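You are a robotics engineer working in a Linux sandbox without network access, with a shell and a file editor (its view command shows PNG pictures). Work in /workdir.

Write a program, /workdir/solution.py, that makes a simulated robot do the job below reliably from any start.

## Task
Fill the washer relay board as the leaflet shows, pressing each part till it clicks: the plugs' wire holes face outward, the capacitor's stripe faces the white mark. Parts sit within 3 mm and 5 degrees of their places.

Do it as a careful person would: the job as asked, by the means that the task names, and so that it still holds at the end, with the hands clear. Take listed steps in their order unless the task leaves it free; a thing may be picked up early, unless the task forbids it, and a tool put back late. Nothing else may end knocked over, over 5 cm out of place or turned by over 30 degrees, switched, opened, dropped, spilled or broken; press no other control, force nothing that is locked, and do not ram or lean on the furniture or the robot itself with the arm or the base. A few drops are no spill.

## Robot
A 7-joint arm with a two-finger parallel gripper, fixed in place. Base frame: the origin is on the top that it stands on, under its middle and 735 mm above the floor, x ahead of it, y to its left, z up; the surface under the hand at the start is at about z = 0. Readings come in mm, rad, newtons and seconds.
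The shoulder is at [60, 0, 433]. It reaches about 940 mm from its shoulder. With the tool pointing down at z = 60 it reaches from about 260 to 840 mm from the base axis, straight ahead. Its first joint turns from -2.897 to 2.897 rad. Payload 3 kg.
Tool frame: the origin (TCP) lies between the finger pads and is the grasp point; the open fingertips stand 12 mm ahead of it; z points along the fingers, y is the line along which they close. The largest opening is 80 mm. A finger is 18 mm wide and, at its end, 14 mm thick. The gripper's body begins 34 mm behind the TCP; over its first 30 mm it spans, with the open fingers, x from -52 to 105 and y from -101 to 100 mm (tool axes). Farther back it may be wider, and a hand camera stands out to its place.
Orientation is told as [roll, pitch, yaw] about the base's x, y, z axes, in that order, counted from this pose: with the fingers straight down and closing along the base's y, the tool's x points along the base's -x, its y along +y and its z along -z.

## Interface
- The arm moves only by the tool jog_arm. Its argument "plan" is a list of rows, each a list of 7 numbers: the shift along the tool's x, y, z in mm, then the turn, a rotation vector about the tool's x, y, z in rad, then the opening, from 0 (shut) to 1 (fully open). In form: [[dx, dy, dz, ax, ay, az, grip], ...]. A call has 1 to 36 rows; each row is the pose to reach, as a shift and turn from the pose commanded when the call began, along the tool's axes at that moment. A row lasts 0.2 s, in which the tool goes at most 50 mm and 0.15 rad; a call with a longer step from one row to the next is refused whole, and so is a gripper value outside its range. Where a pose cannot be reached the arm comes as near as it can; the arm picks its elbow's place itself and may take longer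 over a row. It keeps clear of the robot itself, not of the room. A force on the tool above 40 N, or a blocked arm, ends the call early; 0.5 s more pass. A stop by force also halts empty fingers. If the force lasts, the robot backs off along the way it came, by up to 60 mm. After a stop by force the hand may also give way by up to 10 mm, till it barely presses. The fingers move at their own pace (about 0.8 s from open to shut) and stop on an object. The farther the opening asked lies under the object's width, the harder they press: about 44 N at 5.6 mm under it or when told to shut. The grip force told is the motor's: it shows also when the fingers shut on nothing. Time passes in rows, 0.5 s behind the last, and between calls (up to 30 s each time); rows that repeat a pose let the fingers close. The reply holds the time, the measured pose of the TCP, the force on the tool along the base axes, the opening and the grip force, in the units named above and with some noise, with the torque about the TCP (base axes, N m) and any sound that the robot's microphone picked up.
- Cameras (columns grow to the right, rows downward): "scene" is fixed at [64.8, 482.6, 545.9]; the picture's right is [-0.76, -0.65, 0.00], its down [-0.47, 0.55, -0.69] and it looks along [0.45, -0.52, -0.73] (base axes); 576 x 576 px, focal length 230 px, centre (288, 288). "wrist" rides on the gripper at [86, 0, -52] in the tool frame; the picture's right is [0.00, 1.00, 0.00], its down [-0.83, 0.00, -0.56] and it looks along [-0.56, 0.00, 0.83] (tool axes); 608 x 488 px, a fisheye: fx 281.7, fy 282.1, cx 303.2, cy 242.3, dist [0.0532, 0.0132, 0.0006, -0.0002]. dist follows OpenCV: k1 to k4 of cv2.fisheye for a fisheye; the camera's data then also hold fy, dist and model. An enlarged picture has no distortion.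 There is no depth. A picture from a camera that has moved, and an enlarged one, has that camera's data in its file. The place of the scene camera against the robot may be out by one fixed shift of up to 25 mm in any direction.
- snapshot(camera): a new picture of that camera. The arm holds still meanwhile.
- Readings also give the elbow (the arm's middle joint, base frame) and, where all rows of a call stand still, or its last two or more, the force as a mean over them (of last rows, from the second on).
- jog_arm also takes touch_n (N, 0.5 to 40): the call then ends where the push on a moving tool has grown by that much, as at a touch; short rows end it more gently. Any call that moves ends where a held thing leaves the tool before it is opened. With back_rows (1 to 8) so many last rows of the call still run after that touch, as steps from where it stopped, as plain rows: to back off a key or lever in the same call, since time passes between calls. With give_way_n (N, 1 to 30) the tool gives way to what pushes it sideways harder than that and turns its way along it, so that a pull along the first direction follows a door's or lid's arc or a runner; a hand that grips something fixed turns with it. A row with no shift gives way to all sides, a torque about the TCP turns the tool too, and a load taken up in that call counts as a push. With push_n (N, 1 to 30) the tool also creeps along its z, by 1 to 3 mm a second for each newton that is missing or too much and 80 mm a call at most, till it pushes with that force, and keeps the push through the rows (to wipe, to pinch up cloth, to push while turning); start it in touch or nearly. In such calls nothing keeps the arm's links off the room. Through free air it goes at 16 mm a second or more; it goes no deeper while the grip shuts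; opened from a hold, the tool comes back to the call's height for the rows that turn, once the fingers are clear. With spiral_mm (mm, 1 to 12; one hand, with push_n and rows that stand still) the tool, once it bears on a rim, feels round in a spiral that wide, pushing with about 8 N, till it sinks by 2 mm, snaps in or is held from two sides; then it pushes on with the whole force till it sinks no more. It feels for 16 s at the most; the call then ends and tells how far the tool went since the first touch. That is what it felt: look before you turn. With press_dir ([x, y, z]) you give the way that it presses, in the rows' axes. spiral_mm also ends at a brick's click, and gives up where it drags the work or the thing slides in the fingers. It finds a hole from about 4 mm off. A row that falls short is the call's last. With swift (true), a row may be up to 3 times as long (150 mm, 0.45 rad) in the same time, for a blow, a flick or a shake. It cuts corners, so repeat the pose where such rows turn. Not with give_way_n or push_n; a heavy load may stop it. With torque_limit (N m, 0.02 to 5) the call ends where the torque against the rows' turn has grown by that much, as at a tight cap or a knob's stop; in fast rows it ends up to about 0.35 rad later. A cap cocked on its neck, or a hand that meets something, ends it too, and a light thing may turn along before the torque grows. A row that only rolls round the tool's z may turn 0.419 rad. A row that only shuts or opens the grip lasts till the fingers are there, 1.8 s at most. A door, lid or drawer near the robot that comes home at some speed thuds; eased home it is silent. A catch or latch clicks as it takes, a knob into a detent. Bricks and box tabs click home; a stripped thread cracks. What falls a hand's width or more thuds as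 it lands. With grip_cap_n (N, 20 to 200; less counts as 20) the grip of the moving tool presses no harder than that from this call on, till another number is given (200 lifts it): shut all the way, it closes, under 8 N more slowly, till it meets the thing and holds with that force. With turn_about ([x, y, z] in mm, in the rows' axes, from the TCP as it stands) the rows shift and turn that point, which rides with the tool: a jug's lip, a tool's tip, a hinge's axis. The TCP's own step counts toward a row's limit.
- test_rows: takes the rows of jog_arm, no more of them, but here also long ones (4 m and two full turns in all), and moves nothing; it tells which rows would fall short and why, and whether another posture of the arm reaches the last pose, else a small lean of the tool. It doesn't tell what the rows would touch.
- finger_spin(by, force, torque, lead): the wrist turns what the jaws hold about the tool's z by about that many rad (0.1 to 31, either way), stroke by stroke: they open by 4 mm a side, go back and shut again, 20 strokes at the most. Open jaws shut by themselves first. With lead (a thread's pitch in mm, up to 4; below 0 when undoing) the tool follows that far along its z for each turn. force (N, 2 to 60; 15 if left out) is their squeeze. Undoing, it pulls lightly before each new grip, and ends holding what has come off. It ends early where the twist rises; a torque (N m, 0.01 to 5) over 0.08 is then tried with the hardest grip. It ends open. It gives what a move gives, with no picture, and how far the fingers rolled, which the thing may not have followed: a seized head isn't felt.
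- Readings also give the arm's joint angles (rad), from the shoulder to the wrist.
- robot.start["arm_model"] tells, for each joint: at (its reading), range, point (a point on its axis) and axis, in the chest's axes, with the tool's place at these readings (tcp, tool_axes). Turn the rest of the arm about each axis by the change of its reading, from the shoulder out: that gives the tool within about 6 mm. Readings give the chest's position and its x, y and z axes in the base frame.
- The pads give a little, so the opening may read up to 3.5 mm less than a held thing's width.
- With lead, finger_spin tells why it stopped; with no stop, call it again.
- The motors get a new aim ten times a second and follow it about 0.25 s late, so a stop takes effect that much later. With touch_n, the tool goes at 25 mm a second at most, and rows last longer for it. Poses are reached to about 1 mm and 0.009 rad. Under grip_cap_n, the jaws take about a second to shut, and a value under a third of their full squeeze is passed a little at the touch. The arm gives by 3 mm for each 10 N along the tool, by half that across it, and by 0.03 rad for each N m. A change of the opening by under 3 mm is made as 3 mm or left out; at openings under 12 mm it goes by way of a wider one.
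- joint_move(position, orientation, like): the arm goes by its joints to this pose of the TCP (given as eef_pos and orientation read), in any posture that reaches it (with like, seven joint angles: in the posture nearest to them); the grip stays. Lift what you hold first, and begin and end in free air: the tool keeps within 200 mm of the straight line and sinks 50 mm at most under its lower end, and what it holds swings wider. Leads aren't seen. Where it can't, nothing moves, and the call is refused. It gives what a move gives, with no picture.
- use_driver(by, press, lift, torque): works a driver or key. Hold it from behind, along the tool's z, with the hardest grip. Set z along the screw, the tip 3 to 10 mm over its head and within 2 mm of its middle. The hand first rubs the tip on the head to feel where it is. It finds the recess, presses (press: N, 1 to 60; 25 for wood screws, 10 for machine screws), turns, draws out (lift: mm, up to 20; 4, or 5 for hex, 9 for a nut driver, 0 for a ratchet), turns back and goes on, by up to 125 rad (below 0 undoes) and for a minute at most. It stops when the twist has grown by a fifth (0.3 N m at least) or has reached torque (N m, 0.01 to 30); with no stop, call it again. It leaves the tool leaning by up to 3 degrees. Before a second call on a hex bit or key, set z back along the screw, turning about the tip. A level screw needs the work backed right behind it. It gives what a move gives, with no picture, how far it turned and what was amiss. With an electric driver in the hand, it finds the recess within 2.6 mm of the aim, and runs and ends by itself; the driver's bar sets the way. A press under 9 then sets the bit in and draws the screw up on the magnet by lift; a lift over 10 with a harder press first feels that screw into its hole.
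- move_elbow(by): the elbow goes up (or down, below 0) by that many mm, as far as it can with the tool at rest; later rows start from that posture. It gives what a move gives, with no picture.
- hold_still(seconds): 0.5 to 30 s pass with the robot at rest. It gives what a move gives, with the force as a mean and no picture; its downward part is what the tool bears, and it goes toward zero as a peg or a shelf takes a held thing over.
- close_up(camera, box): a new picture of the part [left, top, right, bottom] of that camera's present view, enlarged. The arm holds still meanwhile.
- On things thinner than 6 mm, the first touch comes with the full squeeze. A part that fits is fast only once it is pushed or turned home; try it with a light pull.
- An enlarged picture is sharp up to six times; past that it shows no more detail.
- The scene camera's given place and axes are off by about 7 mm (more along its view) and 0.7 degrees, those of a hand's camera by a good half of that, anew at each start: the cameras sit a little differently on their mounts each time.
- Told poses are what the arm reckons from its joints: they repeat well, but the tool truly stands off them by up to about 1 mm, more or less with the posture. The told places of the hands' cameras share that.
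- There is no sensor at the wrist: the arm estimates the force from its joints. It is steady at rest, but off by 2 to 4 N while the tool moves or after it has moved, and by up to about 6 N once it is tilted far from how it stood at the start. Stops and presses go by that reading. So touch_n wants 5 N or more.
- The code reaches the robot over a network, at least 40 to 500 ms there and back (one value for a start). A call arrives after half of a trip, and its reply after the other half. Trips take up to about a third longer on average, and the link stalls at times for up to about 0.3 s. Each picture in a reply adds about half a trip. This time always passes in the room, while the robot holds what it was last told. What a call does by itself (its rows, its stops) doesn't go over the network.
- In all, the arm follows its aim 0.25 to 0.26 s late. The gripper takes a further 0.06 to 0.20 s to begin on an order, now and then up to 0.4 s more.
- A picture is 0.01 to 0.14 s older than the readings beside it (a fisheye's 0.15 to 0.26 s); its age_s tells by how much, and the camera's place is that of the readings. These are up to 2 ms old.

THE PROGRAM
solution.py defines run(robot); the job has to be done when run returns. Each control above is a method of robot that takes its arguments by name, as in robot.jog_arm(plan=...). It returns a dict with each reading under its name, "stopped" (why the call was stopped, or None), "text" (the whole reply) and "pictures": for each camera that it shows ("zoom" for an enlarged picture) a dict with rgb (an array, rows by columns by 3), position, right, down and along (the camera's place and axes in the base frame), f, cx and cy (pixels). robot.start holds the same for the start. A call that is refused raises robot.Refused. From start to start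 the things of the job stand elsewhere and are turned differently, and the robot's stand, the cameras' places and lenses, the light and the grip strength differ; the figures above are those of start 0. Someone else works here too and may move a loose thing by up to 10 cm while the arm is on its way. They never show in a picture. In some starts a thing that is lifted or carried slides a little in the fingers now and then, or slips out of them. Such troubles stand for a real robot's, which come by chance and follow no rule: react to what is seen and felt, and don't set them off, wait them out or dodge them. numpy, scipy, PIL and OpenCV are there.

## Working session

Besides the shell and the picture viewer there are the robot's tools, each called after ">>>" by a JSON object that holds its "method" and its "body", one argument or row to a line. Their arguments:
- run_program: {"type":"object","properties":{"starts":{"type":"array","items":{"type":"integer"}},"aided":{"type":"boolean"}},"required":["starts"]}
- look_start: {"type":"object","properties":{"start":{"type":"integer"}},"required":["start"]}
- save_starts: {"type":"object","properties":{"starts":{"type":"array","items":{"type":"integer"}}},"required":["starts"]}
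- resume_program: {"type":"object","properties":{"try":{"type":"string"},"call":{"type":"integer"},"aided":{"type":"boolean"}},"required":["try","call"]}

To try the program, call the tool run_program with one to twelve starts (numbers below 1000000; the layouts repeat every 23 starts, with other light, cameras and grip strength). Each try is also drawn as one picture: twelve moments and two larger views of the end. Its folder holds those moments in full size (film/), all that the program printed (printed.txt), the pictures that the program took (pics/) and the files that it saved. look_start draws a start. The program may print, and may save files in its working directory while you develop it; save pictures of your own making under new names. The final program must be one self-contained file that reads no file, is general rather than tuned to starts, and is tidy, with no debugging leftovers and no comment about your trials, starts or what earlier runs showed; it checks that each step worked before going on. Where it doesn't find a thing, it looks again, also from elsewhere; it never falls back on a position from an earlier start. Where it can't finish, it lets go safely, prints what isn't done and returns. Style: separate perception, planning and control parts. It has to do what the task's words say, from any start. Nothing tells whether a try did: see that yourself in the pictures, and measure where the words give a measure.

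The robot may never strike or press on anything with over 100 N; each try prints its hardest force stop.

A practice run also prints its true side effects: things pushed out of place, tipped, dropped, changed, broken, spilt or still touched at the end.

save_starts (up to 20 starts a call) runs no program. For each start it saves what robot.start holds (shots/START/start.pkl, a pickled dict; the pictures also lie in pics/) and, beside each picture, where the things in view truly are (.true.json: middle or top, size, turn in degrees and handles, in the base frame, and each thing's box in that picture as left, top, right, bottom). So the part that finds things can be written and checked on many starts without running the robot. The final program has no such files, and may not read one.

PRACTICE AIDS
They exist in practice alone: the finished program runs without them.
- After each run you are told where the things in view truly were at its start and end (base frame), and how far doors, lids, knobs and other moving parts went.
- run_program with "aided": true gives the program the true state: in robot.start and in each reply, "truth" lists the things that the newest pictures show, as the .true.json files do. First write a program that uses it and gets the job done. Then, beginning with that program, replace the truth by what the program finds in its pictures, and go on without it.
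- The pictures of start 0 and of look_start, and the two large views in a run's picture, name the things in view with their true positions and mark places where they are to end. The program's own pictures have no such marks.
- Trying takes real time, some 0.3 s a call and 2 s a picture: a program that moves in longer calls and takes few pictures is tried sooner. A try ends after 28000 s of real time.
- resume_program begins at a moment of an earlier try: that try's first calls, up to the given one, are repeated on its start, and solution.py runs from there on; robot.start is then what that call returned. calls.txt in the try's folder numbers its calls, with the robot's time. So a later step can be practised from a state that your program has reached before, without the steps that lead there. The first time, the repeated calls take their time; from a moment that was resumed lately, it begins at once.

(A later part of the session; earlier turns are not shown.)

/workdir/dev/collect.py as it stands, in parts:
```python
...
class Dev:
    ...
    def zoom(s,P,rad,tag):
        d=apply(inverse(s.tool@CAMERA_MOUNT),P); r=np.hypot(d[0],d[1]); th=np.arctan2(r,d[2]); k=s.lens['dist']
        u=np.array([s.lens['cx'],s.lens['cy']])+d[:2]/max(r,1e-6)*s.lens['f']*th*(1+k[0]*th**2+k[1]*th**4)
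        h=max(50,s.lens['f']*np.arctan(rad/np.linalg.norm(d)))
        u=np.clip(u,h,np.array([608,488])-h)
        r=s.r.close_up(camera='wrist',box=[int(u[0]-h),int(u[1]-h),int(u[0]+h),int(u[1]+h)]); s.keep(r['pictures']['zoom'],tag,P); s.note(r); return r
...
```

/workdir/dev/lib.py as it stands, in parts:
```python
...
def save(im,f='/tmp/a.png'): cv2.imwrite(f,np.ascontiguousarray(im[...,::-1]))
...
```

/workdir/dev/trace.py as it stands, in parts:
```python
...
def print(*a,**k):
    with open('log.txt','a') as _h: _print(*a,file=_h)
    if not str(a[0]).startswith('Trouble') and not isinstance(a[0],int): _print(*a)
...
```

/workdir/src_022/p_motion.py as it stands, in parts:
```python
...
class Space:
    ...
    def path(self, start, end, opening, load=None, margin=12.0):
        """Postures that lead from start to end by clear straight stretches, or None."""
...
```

View /workdir/runs/022_start256/film.png

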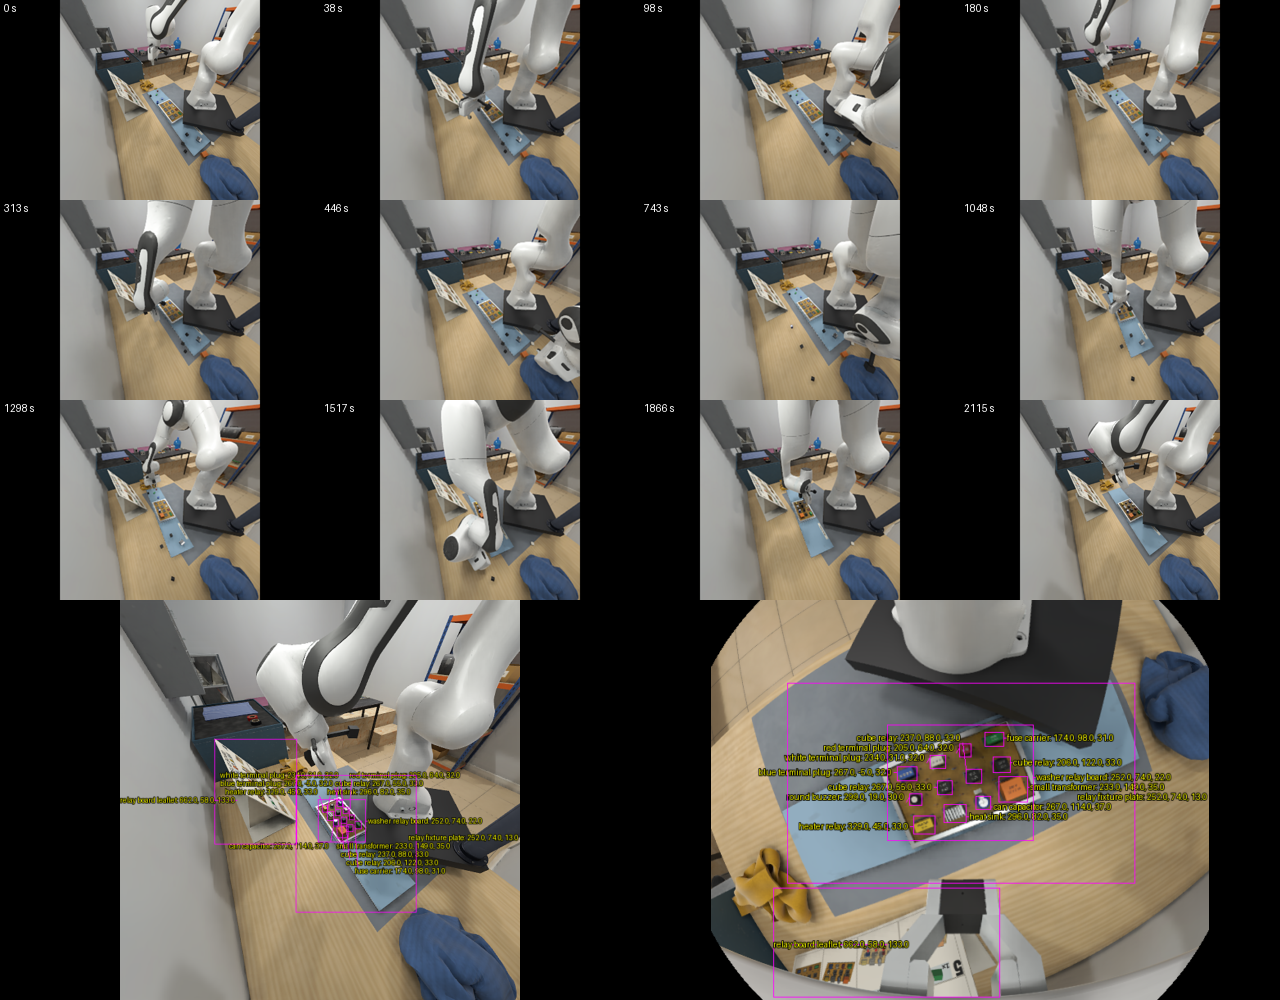

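```bash
cd /workdir && python3 - <<'EOF'
import cv2,glob,os,numpy as np
ims=[]
for r in ('022_start274','022_start255','022_start275'):
    f=sorted(glob.glob(f'runs/{r}/pics/*zoom.png'),key=lambda f:int(os.path.basename(f).split('_')[0]))[-1]
    im=cv2.imread(f); print(f,im.shape); ims.append(cv2.resize(im,(640,640),interpolation=cv2.INTER_CUBIC))
cv2.imwrite('/tmp/a.png',np.hstack(ims))
EOF
ls data | head -40
```

```text
runs/022_start274/pics/1076_zoom.png (608, 608, 3)
runs/022_start255/pics/1062_zoom.png (608, 608, 3)
runs/022_start275/pics/995_zoom.png (608, 608, 3)
0.pkl
1.pkl
10.pkl
11.pkl
12.pkl
13.pkl
14.pkl
15.pkl
16.pkl
17.pkl
18.pkl
19.pkl
2.pkl
20.pkl
21.pkl
22.pkl
3.pkl
4.pkl
5.pkl
6.pkl
7.pkl
8.pkl
9.pkl
cal.pkl
held.pkl
scene0.pkl
scene1.pkl
scene10.pkl
scene11.pkl
scene12.pkl
scene13.pkl
scene14.pkl
scene15.pkl
scene16.pkl
scene17.pkl
scene18.pkl
scene19.pkl
scene2.pkl
scene20.pkl
scene21.pkl
```

View /tmp/a.png

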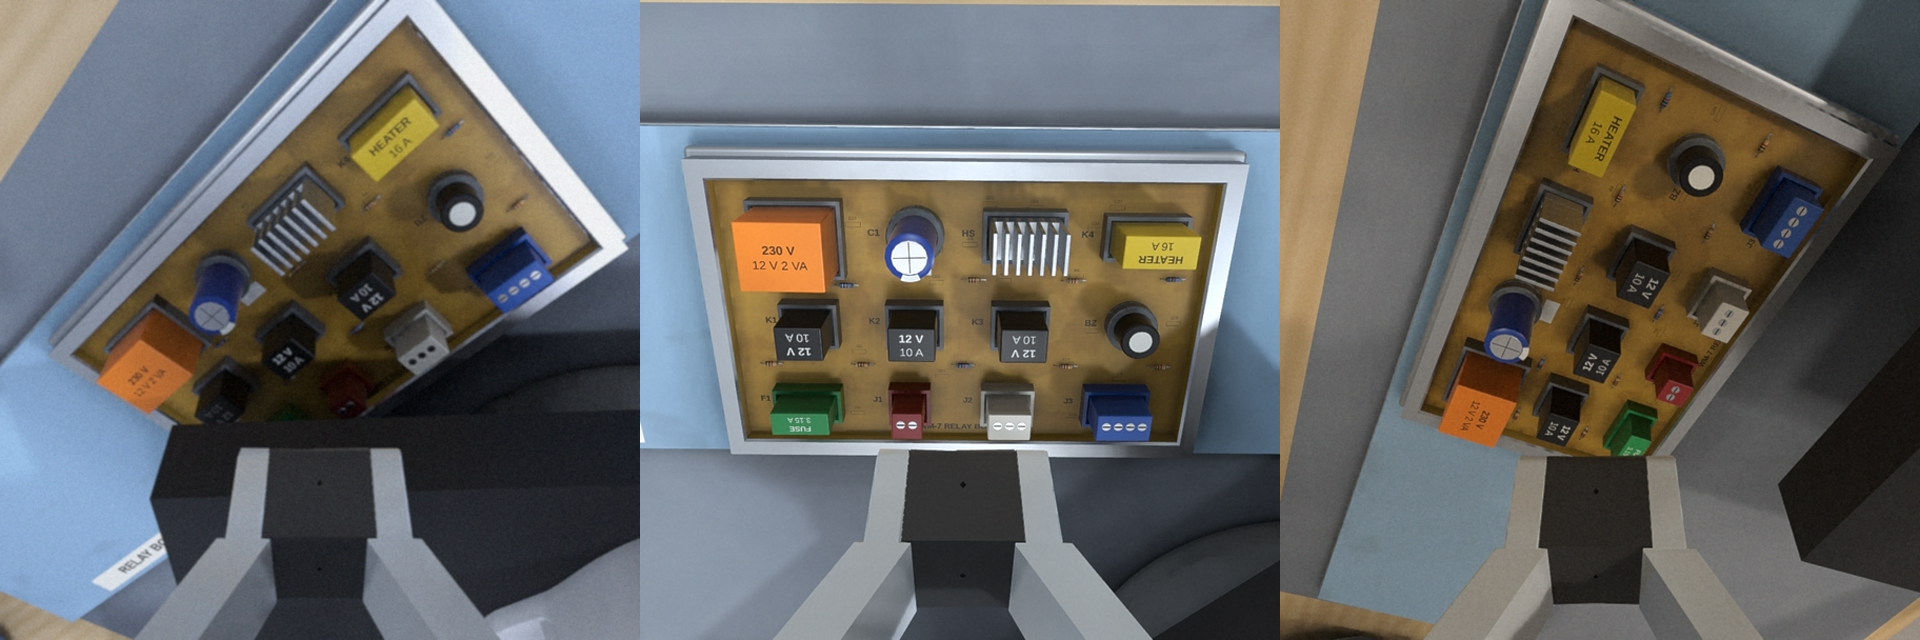

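```bash
cd /workdir && ls runs | head -30; for r in runs/00[1-4]*; do echo $r $(ls $r/pics | grep -c png) $(ls $r | tr '\n' ' '); done; ls pics | head
```

```text
002_start1
004_start22
005_start22
006_start21
007_start22
008_start22
009_start113
009_start114
010_start100
010_start101
010_start102
010_start92
010_start93
010_start94
010_start95
010_start96
010_start97
010_start98
010_start99
011_start103
011_start104
011_start105
011_start106
011_start107
011_start108
011_start109
011_start110
011_start111
011_start112
011_start113
runs/002_start1 2 pics
runs/004_start22 17 calls.txt film film.png pics printed.txt solution.py
```

```bash
cd /workdir && ls && ls runs && wc -l src/*.py && cat build.sh
```

```text
build.sh
data
dev
log.txt
pics
runs
shots
solution.py
src
src_020
src_022
src_v1
start0
tab.py
tab2.py
002_start1
004_start22
005_start22
006_start21
007_start22
008_start22
009_start113
009_start114
010_start100
010_start101
010_start102
010_start92
010_start93
010_start94
010_start95
010_start96
010_start97
010_start98
010_start99
011_start103
011_start104
011_start105
011_start106
011_start107
011_start108
011_start109
011_start110
011_start111
011_start112
011_start113
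012_start110
013_start100
014_start100
015_start120
015_start133
016_start120
016_start133
017_start138
017_start139
017_start140
017_start141
017_start159
017_start160
018_start161
018_start162
018_start164
018_start165
018_start168
018_start171
018_start174
018_start177
018_start181
018_start182
019_start184
019_start185
019_start186
019_start187
019_start188
019_start190
019_start193
019_start198
019_start201
019_start204
019_start205
019_start206
020_start207
020_start208
020_start209
020_start210
020_start211
020_start213
020_start215
020_start216
020_start217
020_start218
020_start219
020_start229
021_start230
021_start235
021_start237
021_start243
021_start244
021_start245
021_start246
021_start247
021_start248
021_start249
021_start250
021_start251
022_start253
022_start254
022_start255
022_start256
022_start257
022_start259
022_start261
022_start262
022_start263
022_start274
022_start275
022_start297
   132 src/a_geometry.py
   109 src/b_robot.py
    72 src/c_job.py
   266 src/d_views.py
   122 src/e_board.py
   285 src/f_parts.py
   162 src/g_marks.py
    49 src/h_spots.py
   118 src/i_clutter.py
   202 src/p_motion.py
   197 src/q_scene.py
   324 src/r_moves.py
   252 src/s_slides.py
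   120 src/t_arm.py
   271 src/u_observer.py
   253 src/v_hand.py
   134 src/w_job.py
  3068 total
#!/bin/bash
# build.sh [dev] : concatenates src into solution.py (with dev: plus tracing)
cd /workdir; cat src/*.py > solution.py
if [ "$1" = dev ]; then cat dev/trace.py $2 >> solution.py; fi
python3 -c "import ast;ast.parse(open('solution.py').read())"; wc -l solution.py
```

```bash
cd /workdir && ls runs/004_start22/pics | head -50; ls start0/pics
```

```text
000_scene.json
000_scene.png
000_wrist.json
000_wrist.png
002_wrist.json
002_wrist.png
003_zoom.json
003_zoom.png
004_zoom.json
004_zoom.png
005_zoom.json
005_zoom.png
006_zoom.json
006_zoom.png
007_zoom.json
007_zoom.png
010_wrist.json
010_wrist.png
011_zoom.json
011_zoom.png
012_zoom.json
012_zoom.png
013_zoom.json
013_zoom.png
015_wrist.json
015_wrist.png
016_zoom.json
016_zoom.png
018_wrist.json
018_wrist.png
019_zoom.json
019_zoom.png
020_scene.json
020_scene.png
000_scene.json
000_scene.png
000_wrist.json
000_wrist.png
```

```bash
cd /workdir && python3 -c "
from PIL import Image
import glob
fs=sorted(glob.glob('runs/004_start22/pics/*zoom.png'))
W=400
sheet=Image.new('RGB',(W*4,W*3))
for i,f in enumerate(fs):
    im=Image.open(f).convert('RGB'); im.thumbnail((W,W)); sheet.paste(im,((i%4)*W,(i//4)*W)); print(i,f)
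sheet.save('pics/sheet_004.png')
"
```

```text
0 runs/004_start22/pics/003_zoom.png
1 runs/004_start22/pics/004_zoom.png
2 runs/004_start22/pics/005_zoom.png
3 runs/004_start22/pics/006_zoom.png
4 runs/004_start22/pics/007_zoom.png
5 runs/004_start22/pics/011_zoom.png
6 runs/004_start22/pics/012_zoom.png
7 runs/004_start22/pics/013_zoom.png
8 runs/004_start22/pics/016_zoom.png
9 runs/004_start22/pics/019_zoom.png
```

View /workdir/pics/sheet_004.png

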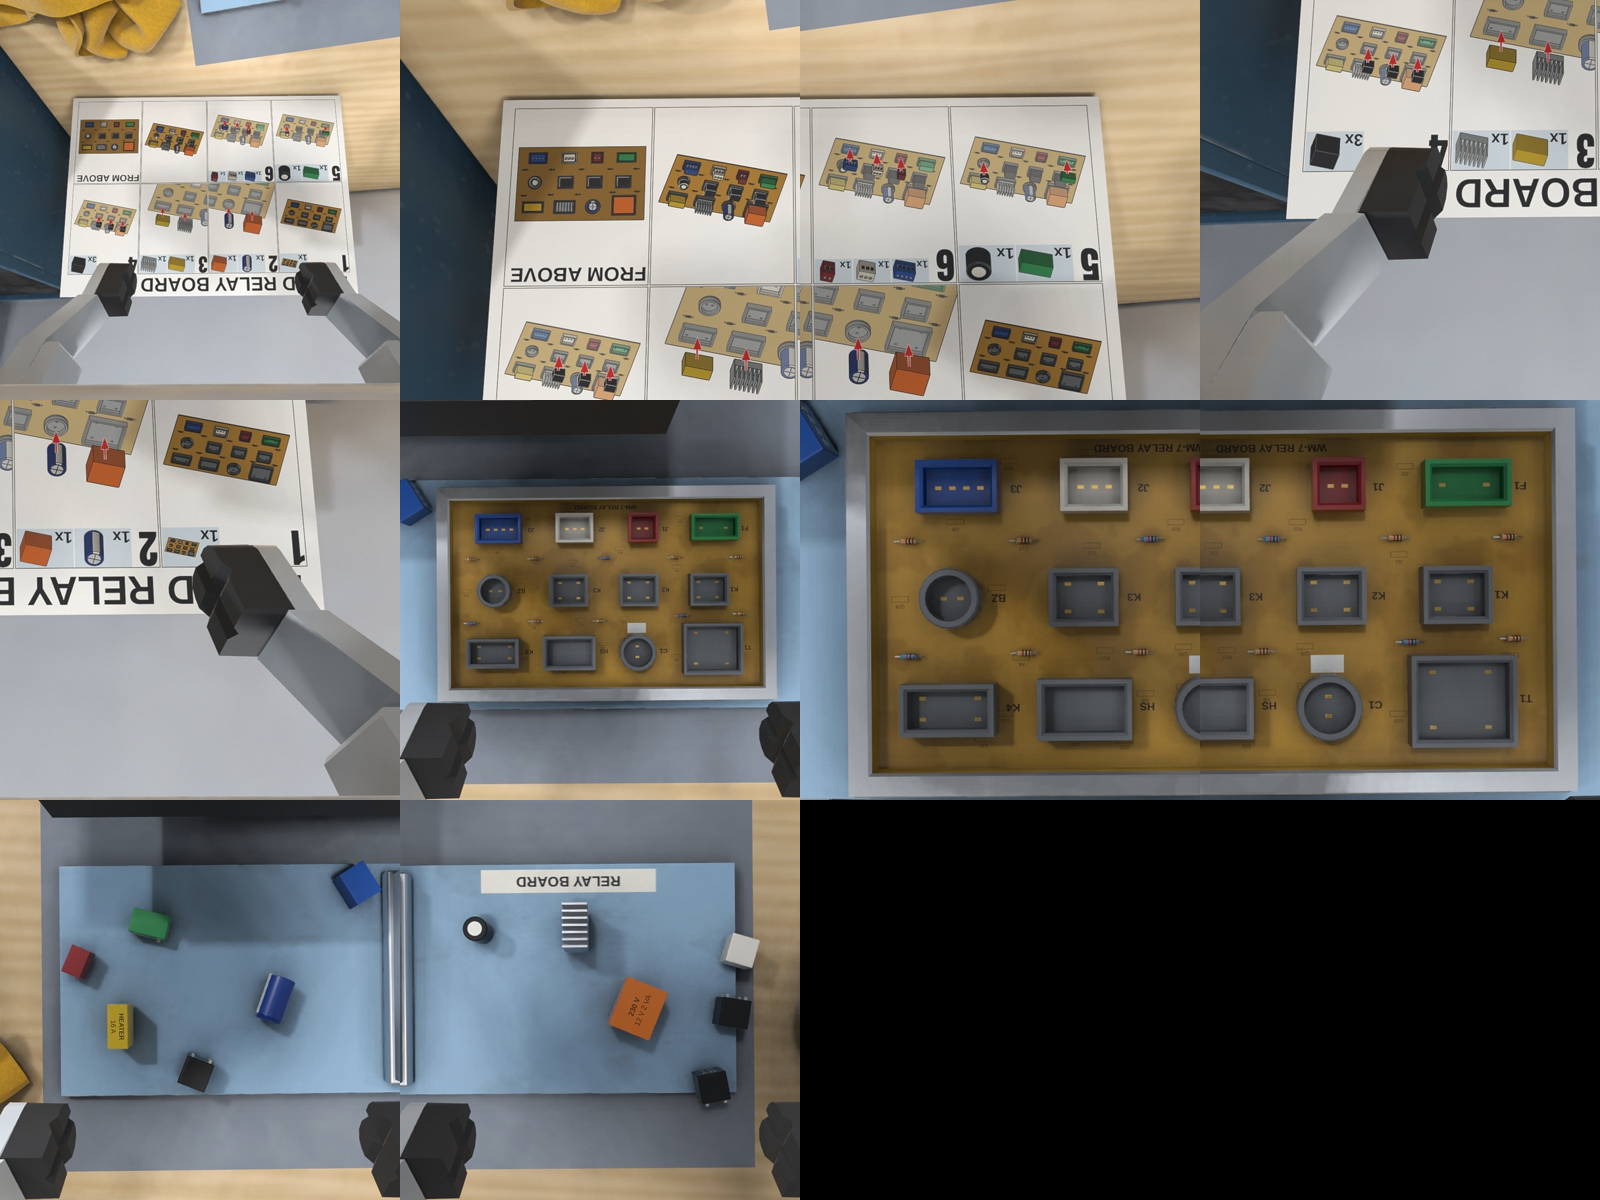

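```bash
cd /workdir && cat src/a_geometry.py src/b_robot.py src/c_job.py
```

```text
"""Fills the washer relay board: finds the parts, stands them up and presses them into their sockets.

Lengths are in mm, angles in rad, forces in N. A pose is a 4 x 4 matrix in the base frame.
"""
import functools
import heapq
import itertools
from dataclasses import dataclass, field

import cv2
import numpy as np
from scipy import ndimage, optimize
from scipy.spatial.transform import Rotation

# ======================================================================================
# Geometry
# ======================================================================================

X, Y, Z = np.eye(3)
DEG = np.pi / 180
TOOL_DOWN = np.diag([-1.0, 1.0, -1.0])


def pose(rotation=None, position=(0, 0, 0)):
    matrix = np.eye(4)
    if rotation is not None:
        matrix[:3, :3] = rotation
    matrix[:3, 3] = position
    return matrix


def turn(vector):
    """The rotation matrix of a rotation vector."""
    return cv2.Rodrigues(np.asarray(vector, float))[0]


def turn_vector(rotation):
    return Rotation.from_matrix(rotation).as_rotvec()


def turn_between(start, end):
    """The shortest rotation that takes one unit vector to another."""
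    axis = np.cross(start, end)
    return turn(unit(axis) * np.arctan2(np.linalg.norm(axis), start @ end))


def flat_pose(x, y, yaw, z=0.0):
    return pose(turn(Z * yaw), (x, y, z))


def yaw_of(matrix):
    return np.arctan2(matrix[1, 0], matrix[0, 0])


def inverse(matrix):
    return pose(matrix[:3, :3].T, -matrix[:3, :3].T @ matrix[:3, 3])


def apply(matrix, points):
    return np.asarray(points, float) @ matrix[:3, :3].T + matrix[:3, 3]


def shifted(matrix, shift):
    return pose(matrix[:3, :3], matrix[:3, 3] + shift)


def between(start, end, share):
    """The pose that lies this share of the way from start to end."""
    rotation = start[:3, :3] @ turn(turn_vector(start[:3, :3].T @ end[:3, :3]) * share)
    return pose(rotation, start[:3, 3] + (end[:3, 3] - start[:3, 3]) * share)


def gap(first, second):
    """Distance and angle between two poses."""
    cosine = (np.trace(first[:3, :3].T @ second[:3, :3]) - 1) / 2
    return np.linalg.norm(first[:3, 3] - second[:3, 3]), np.arccos(np.clip(cosine, -1, 1))


def unit(vector):
    vector = np.asarray(vector, float)
    return vector / np.maximum(np.linalg.norm(vector, axis=-1, keepdims=True), 1e-9)


def wrap(angle, period=2 * np.pi):
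    return (angle + period / 2) % period - period / 2


def grid(*axes):
    return np.stack(np.meshgrid(*axes, indexing="ij"), -1).reshape(-1, len(axes))


def spaced(low, high, step):
    return np.linspace(low, high, max(2, int(np.ceil((high - low) / step)) + 1))


@dataclass
class Box:
    frame: np.ndarray
    half: np.ndarray

    @staticmethod
    def spanning(low, high):
        low, high = np.array(low, float), np.array(high, float)
        return Box(pose(None, (low + high) / 2), np.abs(high - low) / 2)

    def placed(self, matrix):
        return Box(matrix @ self.frame, self.half)

    def grown(self, margin):
        return Box(self.frame, self.half + margin)

    def corners(self):
        return apply(self.frame, grid(*[(-1, 1)] * 3) * self.half)

    def skin(self, step):
        """Points that cover the surface."""
        points = grid(*[spaced(-h, h, step) for h in self.half])
        return apply(self.frame, points[(np.abs(points) > self.half - 1e-6).any(1)])

    def distance(self, points):
        """Signed distance of points, below zero inside."""
        beyond = np.abs((points - self.frame[:3, 3]) @ self.frame[:3, :3]) - self.half
        return np.linalg.norm(np.maximum(beyond, 0), axis=-1) + np.minimum(beyond.max(-1), 0)

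    def hides(self, points, eye):
        """Whether the box stands between the eye and each point."""
        start = (eye - self.frame[:3, 3]) @ self.frame[:3, :3]
        rays = (points - eye) @ self.frame[:3, :3] + 1e-9
        near, far = (-self.half - start) / rays, (self.half - start) / rays
        enter, leave = np.minimum(near, far).max(-1), np.maximum(near, far).min(-1)
        return (enter < leave) & (enter < 1) & (leave > 0)


# ======================================================================================
# The robot's own shape and kinematics
# ======================================================================================

SHOULDER = np.array([60.0, 0.0, 433.0])
LINKS = [(0, 0, 0), (0, 0, -90), (0, 316, 90), (82.5, 0, 90), (-82.5, 384, -90), (0, 0, 90), (88, 0, 90)]
JOINT_SIGN = np.array([1, 1, 1, -1, 1, -1, 1])
JOINT_ZERO = np.array([0, 0, 0, 0, 0, np.pi, np.pi / 4])
JOINT_LOW = np.array([-2.862, -1.728, -2.862, 0.105, -2.862, -0.576, -3.648])
JOINT_HIGH = np.array([2.862, 1.728, 2.862, 3.037, 2.862, 3.124, 2.077])
FLANGE_TO_TOOL = flat_pose(0, 0, 3 * np.pi / 4, 207)

FULL_OPENING = 80.0
FINGERTIP = 12.0
FINGER_THICKNESS = 15.0
STAND = Box.spanning((-190, -127, 70), (151, 211, 100))
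PEDESTAL = Box.spanning((-106, -106, 0), (106, 106, 72))
COLUMN = Box.spanning((-95, -85, 100), (132, 85, 240))
POLE = Box.spanning((-185, 135, 100), (-115, 205, 1500))
BASE_BOXES = [STAND, PEDESTAL, COLUMN, POLE]

HAND_BODY = [
    Box.spanning((-20, -102, -50), (20, 102, -34)),
    Box.spanning((-26, -104, -75), (26, 104, -50)),
    Box.spanning((-32, -104, -104), (32, 104, -75)),
    Box.spanning((-52, -16, -80), (-28, 16, -44)),
    Box(pose(turn(Y * -0.597), (92, 0, -65)), np.array([11.5, 14, 11.5])),
    Box(pose(turn(Y * -0.42), (56, 0, -83)), np.array([32, 6, 5])),
    Box.spanning((-44, -44, -160), (44, 44, -104)),
    Box.spanning((-32, -94, -150), (32, 104, -104)),
]

# Balls that cover the arm: the link that carries each, its place on that link, its radius.
ARM_BALLS = [
    (2, (0, 0, -130), 66), (2, (0, 0, -60), 66), (2, (40, 20, -10), 66), (3, (0, 0, 45), 62), (3, (0, 0, -45), 62),
    (4, (0, 0, -290), 66), (4, (0, 10, -220), 64), (4, (0, 55, -140), 48), (4, (0, 75, -70), 45),
    (4, (0, 60, 0), 62), (5, (0, 0, 0), 56), (5, (88, 25, 0), 54), (5, (88, -25, 0), 50),
]


def finger_boxes(opening):
    """The two fingers, each as pad, slanted shank and root, in the tool frame."""
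    boxes = []
    for side in (-1, 1):
        inner = side * opening / 2
        boxes += [
            Box.spanning((-9, inner, -5.5), (9, inner + side * FINGER_THICKNESS, FINGERTIP)),
            Box(pose(turn(X * side * 0.6), (0, inner + side * 16.5, -14)), np.array([10, 4, 11])),
            Box.spanning((-10.5, inner + side * 10, -34), (10.5, inner + side * 26, -21)),
        ]
    return boxes


def link_step(index, angle):
    """The pose of a link on the one before it, for an array of angles of its joint."""
    reach, rise, twist = LINKS[index]
    ca, sa, c, s = np.cos(twist * DEG), np.sin(twist * DEG), np.cos(angle), np.sin(angle)
    one, zero = np.ones_like(c), np.zeros_like(c)
    rows = [[c, -s, zero, reach * one], [s * ca, c * ca, -sa * one, -rise * sa * one],
            [s * sa, c * sa, ca * one, rise * ca * one], [zero, zero, zero, one]]
    return np.moveaxis(np.array(rows), (0, 1), (-2, -1))


def link_poses(joints):
    """The poses of the seven links and of the tool, for one set of joint readings or many."""
    angles = np.asarray(joints) * JOINT_SIGN + JOINT_ZERO
    frames, frame = [], pose(None, SHOULDER)
    for index in range(7):
        frame = frame @ link_step(index, angles[..., index])
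        frames.append(frame)
    return frames + [frame @ FLANGE_TO_TOOL]


def arm_balls(joints):
    frames = link_poses(joints)
    centres = [frames[link][..., :3, :3] @ np.array(place, float) + frames[link][..., :3, 3]
               for link, place, _ in ARM_BALLS]
    return np.stack(centres, -2), np.array([radius for _, _, radius in ARM_BALLS], float)


def postures(tool):
    """Sets of joint readings that reach a tool pose, sampled over the last joint."""
    last = np.arange(JOINT_LOW[6] + 0.02, JOINT_HIGH[6], 0.05) + JOINT_ZERO[6]
    wrist = tool @ inverse(FLANGE_TO_TOOL) @ np.linalg.inv(link_step(6, last))
    span = wrist[:, :3, 3] - SHOULDER
    upper, fore, offset = LINKS[2][1], LINKS[4][1], LINKS[3][0]
    a, b = upper * fore - offset ** 2, -offset * (upper + fore)
    cosine = ((span ** 2).sum(1) - upper ** 2 - fore ** 2 - 2 * offset ** 2) / (2 * np.hypot(a, b))
    elbow = np.arctan2(b, a) - np.arccos(np.clip(cosine, -1, 1))
    across = offset * (np.cos(elbow) - 1) + upper * np.sin(elbow)
    along = fore - offset * np.sin(elbow) + upper * np.cos(elbow)
    seen = np.einsum("nji,nj->ni", wrist[:, :3, :3], span)
    sine = seen[:, 2] / np.where(np.abs(across) < 1e-6, 1e-6, across)
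    possible = (np.abs(cosine) < 1) & (np.abs(sine) < 1)
    found = []
    for roll in (np.arcsin(np.clip(sine, -1, 1)), np.pi - np.arcsin(np.clip(sine, -1, 1))):
        bend = np.arctan2(along, across * np.cos(roll)) - np.arctan2(seen[:, 1], seen[:, 0])
        forearm = link_step(3, elbow) @ link_step(4, roll) @ link_step(5, bend)
        ball = wrist[:, :3, :3] @ forearm[:, :3, :3].transpose(0, 2, 1)
        for sign in (1, -1):
            angles = np.stack([np.arctan2(sign * ball[:, 1, 2], sign * ball[:, 0, 2]),
                               sign * np.arccos(np.clip(ball[:, 2, 2], -1, 1)),
                               np.arctan2(sign * ball[:, 2, 1], -sign * ball[:, 2, 0]), elbow, roll, bend, last], 1)
            middle = (JOINT_LOW + JOINT_HIGH) / 2
            found.append((middle + wrap((angles - JOINT_ZERO) * JOINT_SIGN - middle))[possible])
    found = np.concatenate(found)
    return found[((found > JOINT_LOW) & (found < JOINT_HIGH)).all(1)]



# ======================================================================================
# The job: the parts, the board and the leaflet's steps
# ======================================================================================

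@dataclass(frozen=True)
class Kind:
    """A kind of part. Its x is its long side, its z points up when it is fitted, its front looks along -y.

    A keyed part has to face the right way; the others may also be fitted turned round.
    """
    name: str
    size: tuple
    colour: str
    round: bool = False
    keyed: bool = False
    pins: float = 0.0

    @property
    def half(self):
        return np.array(self.size) / 2

    @property
    def box(self):
        """The room that the part takes, pins included, about the middle of its body."""
        return Box.spanning(-self.half - Z * self.pins, self.half)


TRANSFORMER = Kind("transformer", (32, 27, 24), "orange", pins=2)
CAPACITOR = Kind("capacitor", (18, 18, 30), "blue", round=True, keyed=True)
HEAT_SINK = Kind("heat sink", (28, 16, 26), "metal")
HEATER_RELAY = Kind("heater relay", (28, 13, 20), "yellow", pins=2)
CUBE_RELAY = Kind("cube relay", (19, 15, 19), "black", pins=2)
BUZZER = Kind("buzzer", (16, 16, 16), "black", round=True)
FUSE = Kind("fuse carrier", (25, 11, 16), "green", pins=2)
RED_PLUG = Kind("red plug", (13, 13, 19), "red", keyed=True)
WHITE_PLUG = Kind("white plug", (18, 13, 19), "white", keyed=True)
BLUE_PLUG = Kind("blue plug", (23, 13, 19), "blue", keyed=True)


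@dataclass(frozen=True)
class Socket:
    """A socket of the board. The board's x runs along its rows, its y away from the edge with the plugs."""
    name: str
    kind: Kind
    x: float
    y: float
    step: int

    @property
    def seat(self):
        """The pose of the fitted part on the board: wire holes and stripe look along -y."""
        return pose(None, (self.x, self.y, SOCKET_FLOOR + self.kind.pins + self.kind.half[2]))


SOCKETS = [
    Socket("C1", CAPACITOR, -20, 38, 2), Socket("T1", TRANSFORMER, -68, 36, 2),
    Socket("K4", HEATER_RELAY, 73, 38, 3), Socket("HS", HEAT_SINK, 24, 38, 3),
    Socket("K1", CUBE_RELAY, -66, -2, 4), Socket("K2", CUBE_RELAY, -21, -2, 4), Socket("K3", CUBE_RELAY, 24, -2, 4),
    Socket("F1", FUSE, -70, -42, 5), Socket("BZ", BUZZER, 72, -2, 5),
    Socket("J3", BLUE_PLUG, 69, -42, 6), Socket("J2", WHITE_PLUG, 20, -42, 6), Socket("J1", RED_PLUG, -24, -42, 6),
]
KINDS = list(dict.fromkeys(socket.kind for socket in SOCKETS))

# Heights over the bench, and the fixture in the board's axes.
BOARD_TOP, SOCKET_FLOOR, SOCKET_TOP = 20.4, 22.0, 27.0
SOCKET_WALL, SOCKET_PLAY = 2.9, 0.6
PLATE = Box.spanning((-335, -80, 0), (335, 80, 9))
PLATE_TOP = 9.0
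FRAME = Box.spanning((-108.5, -68.5, 0), (108.5, 68.5, 26))
FRAME_TOP, RIM_WIDTH = 26.0, 8.0
```

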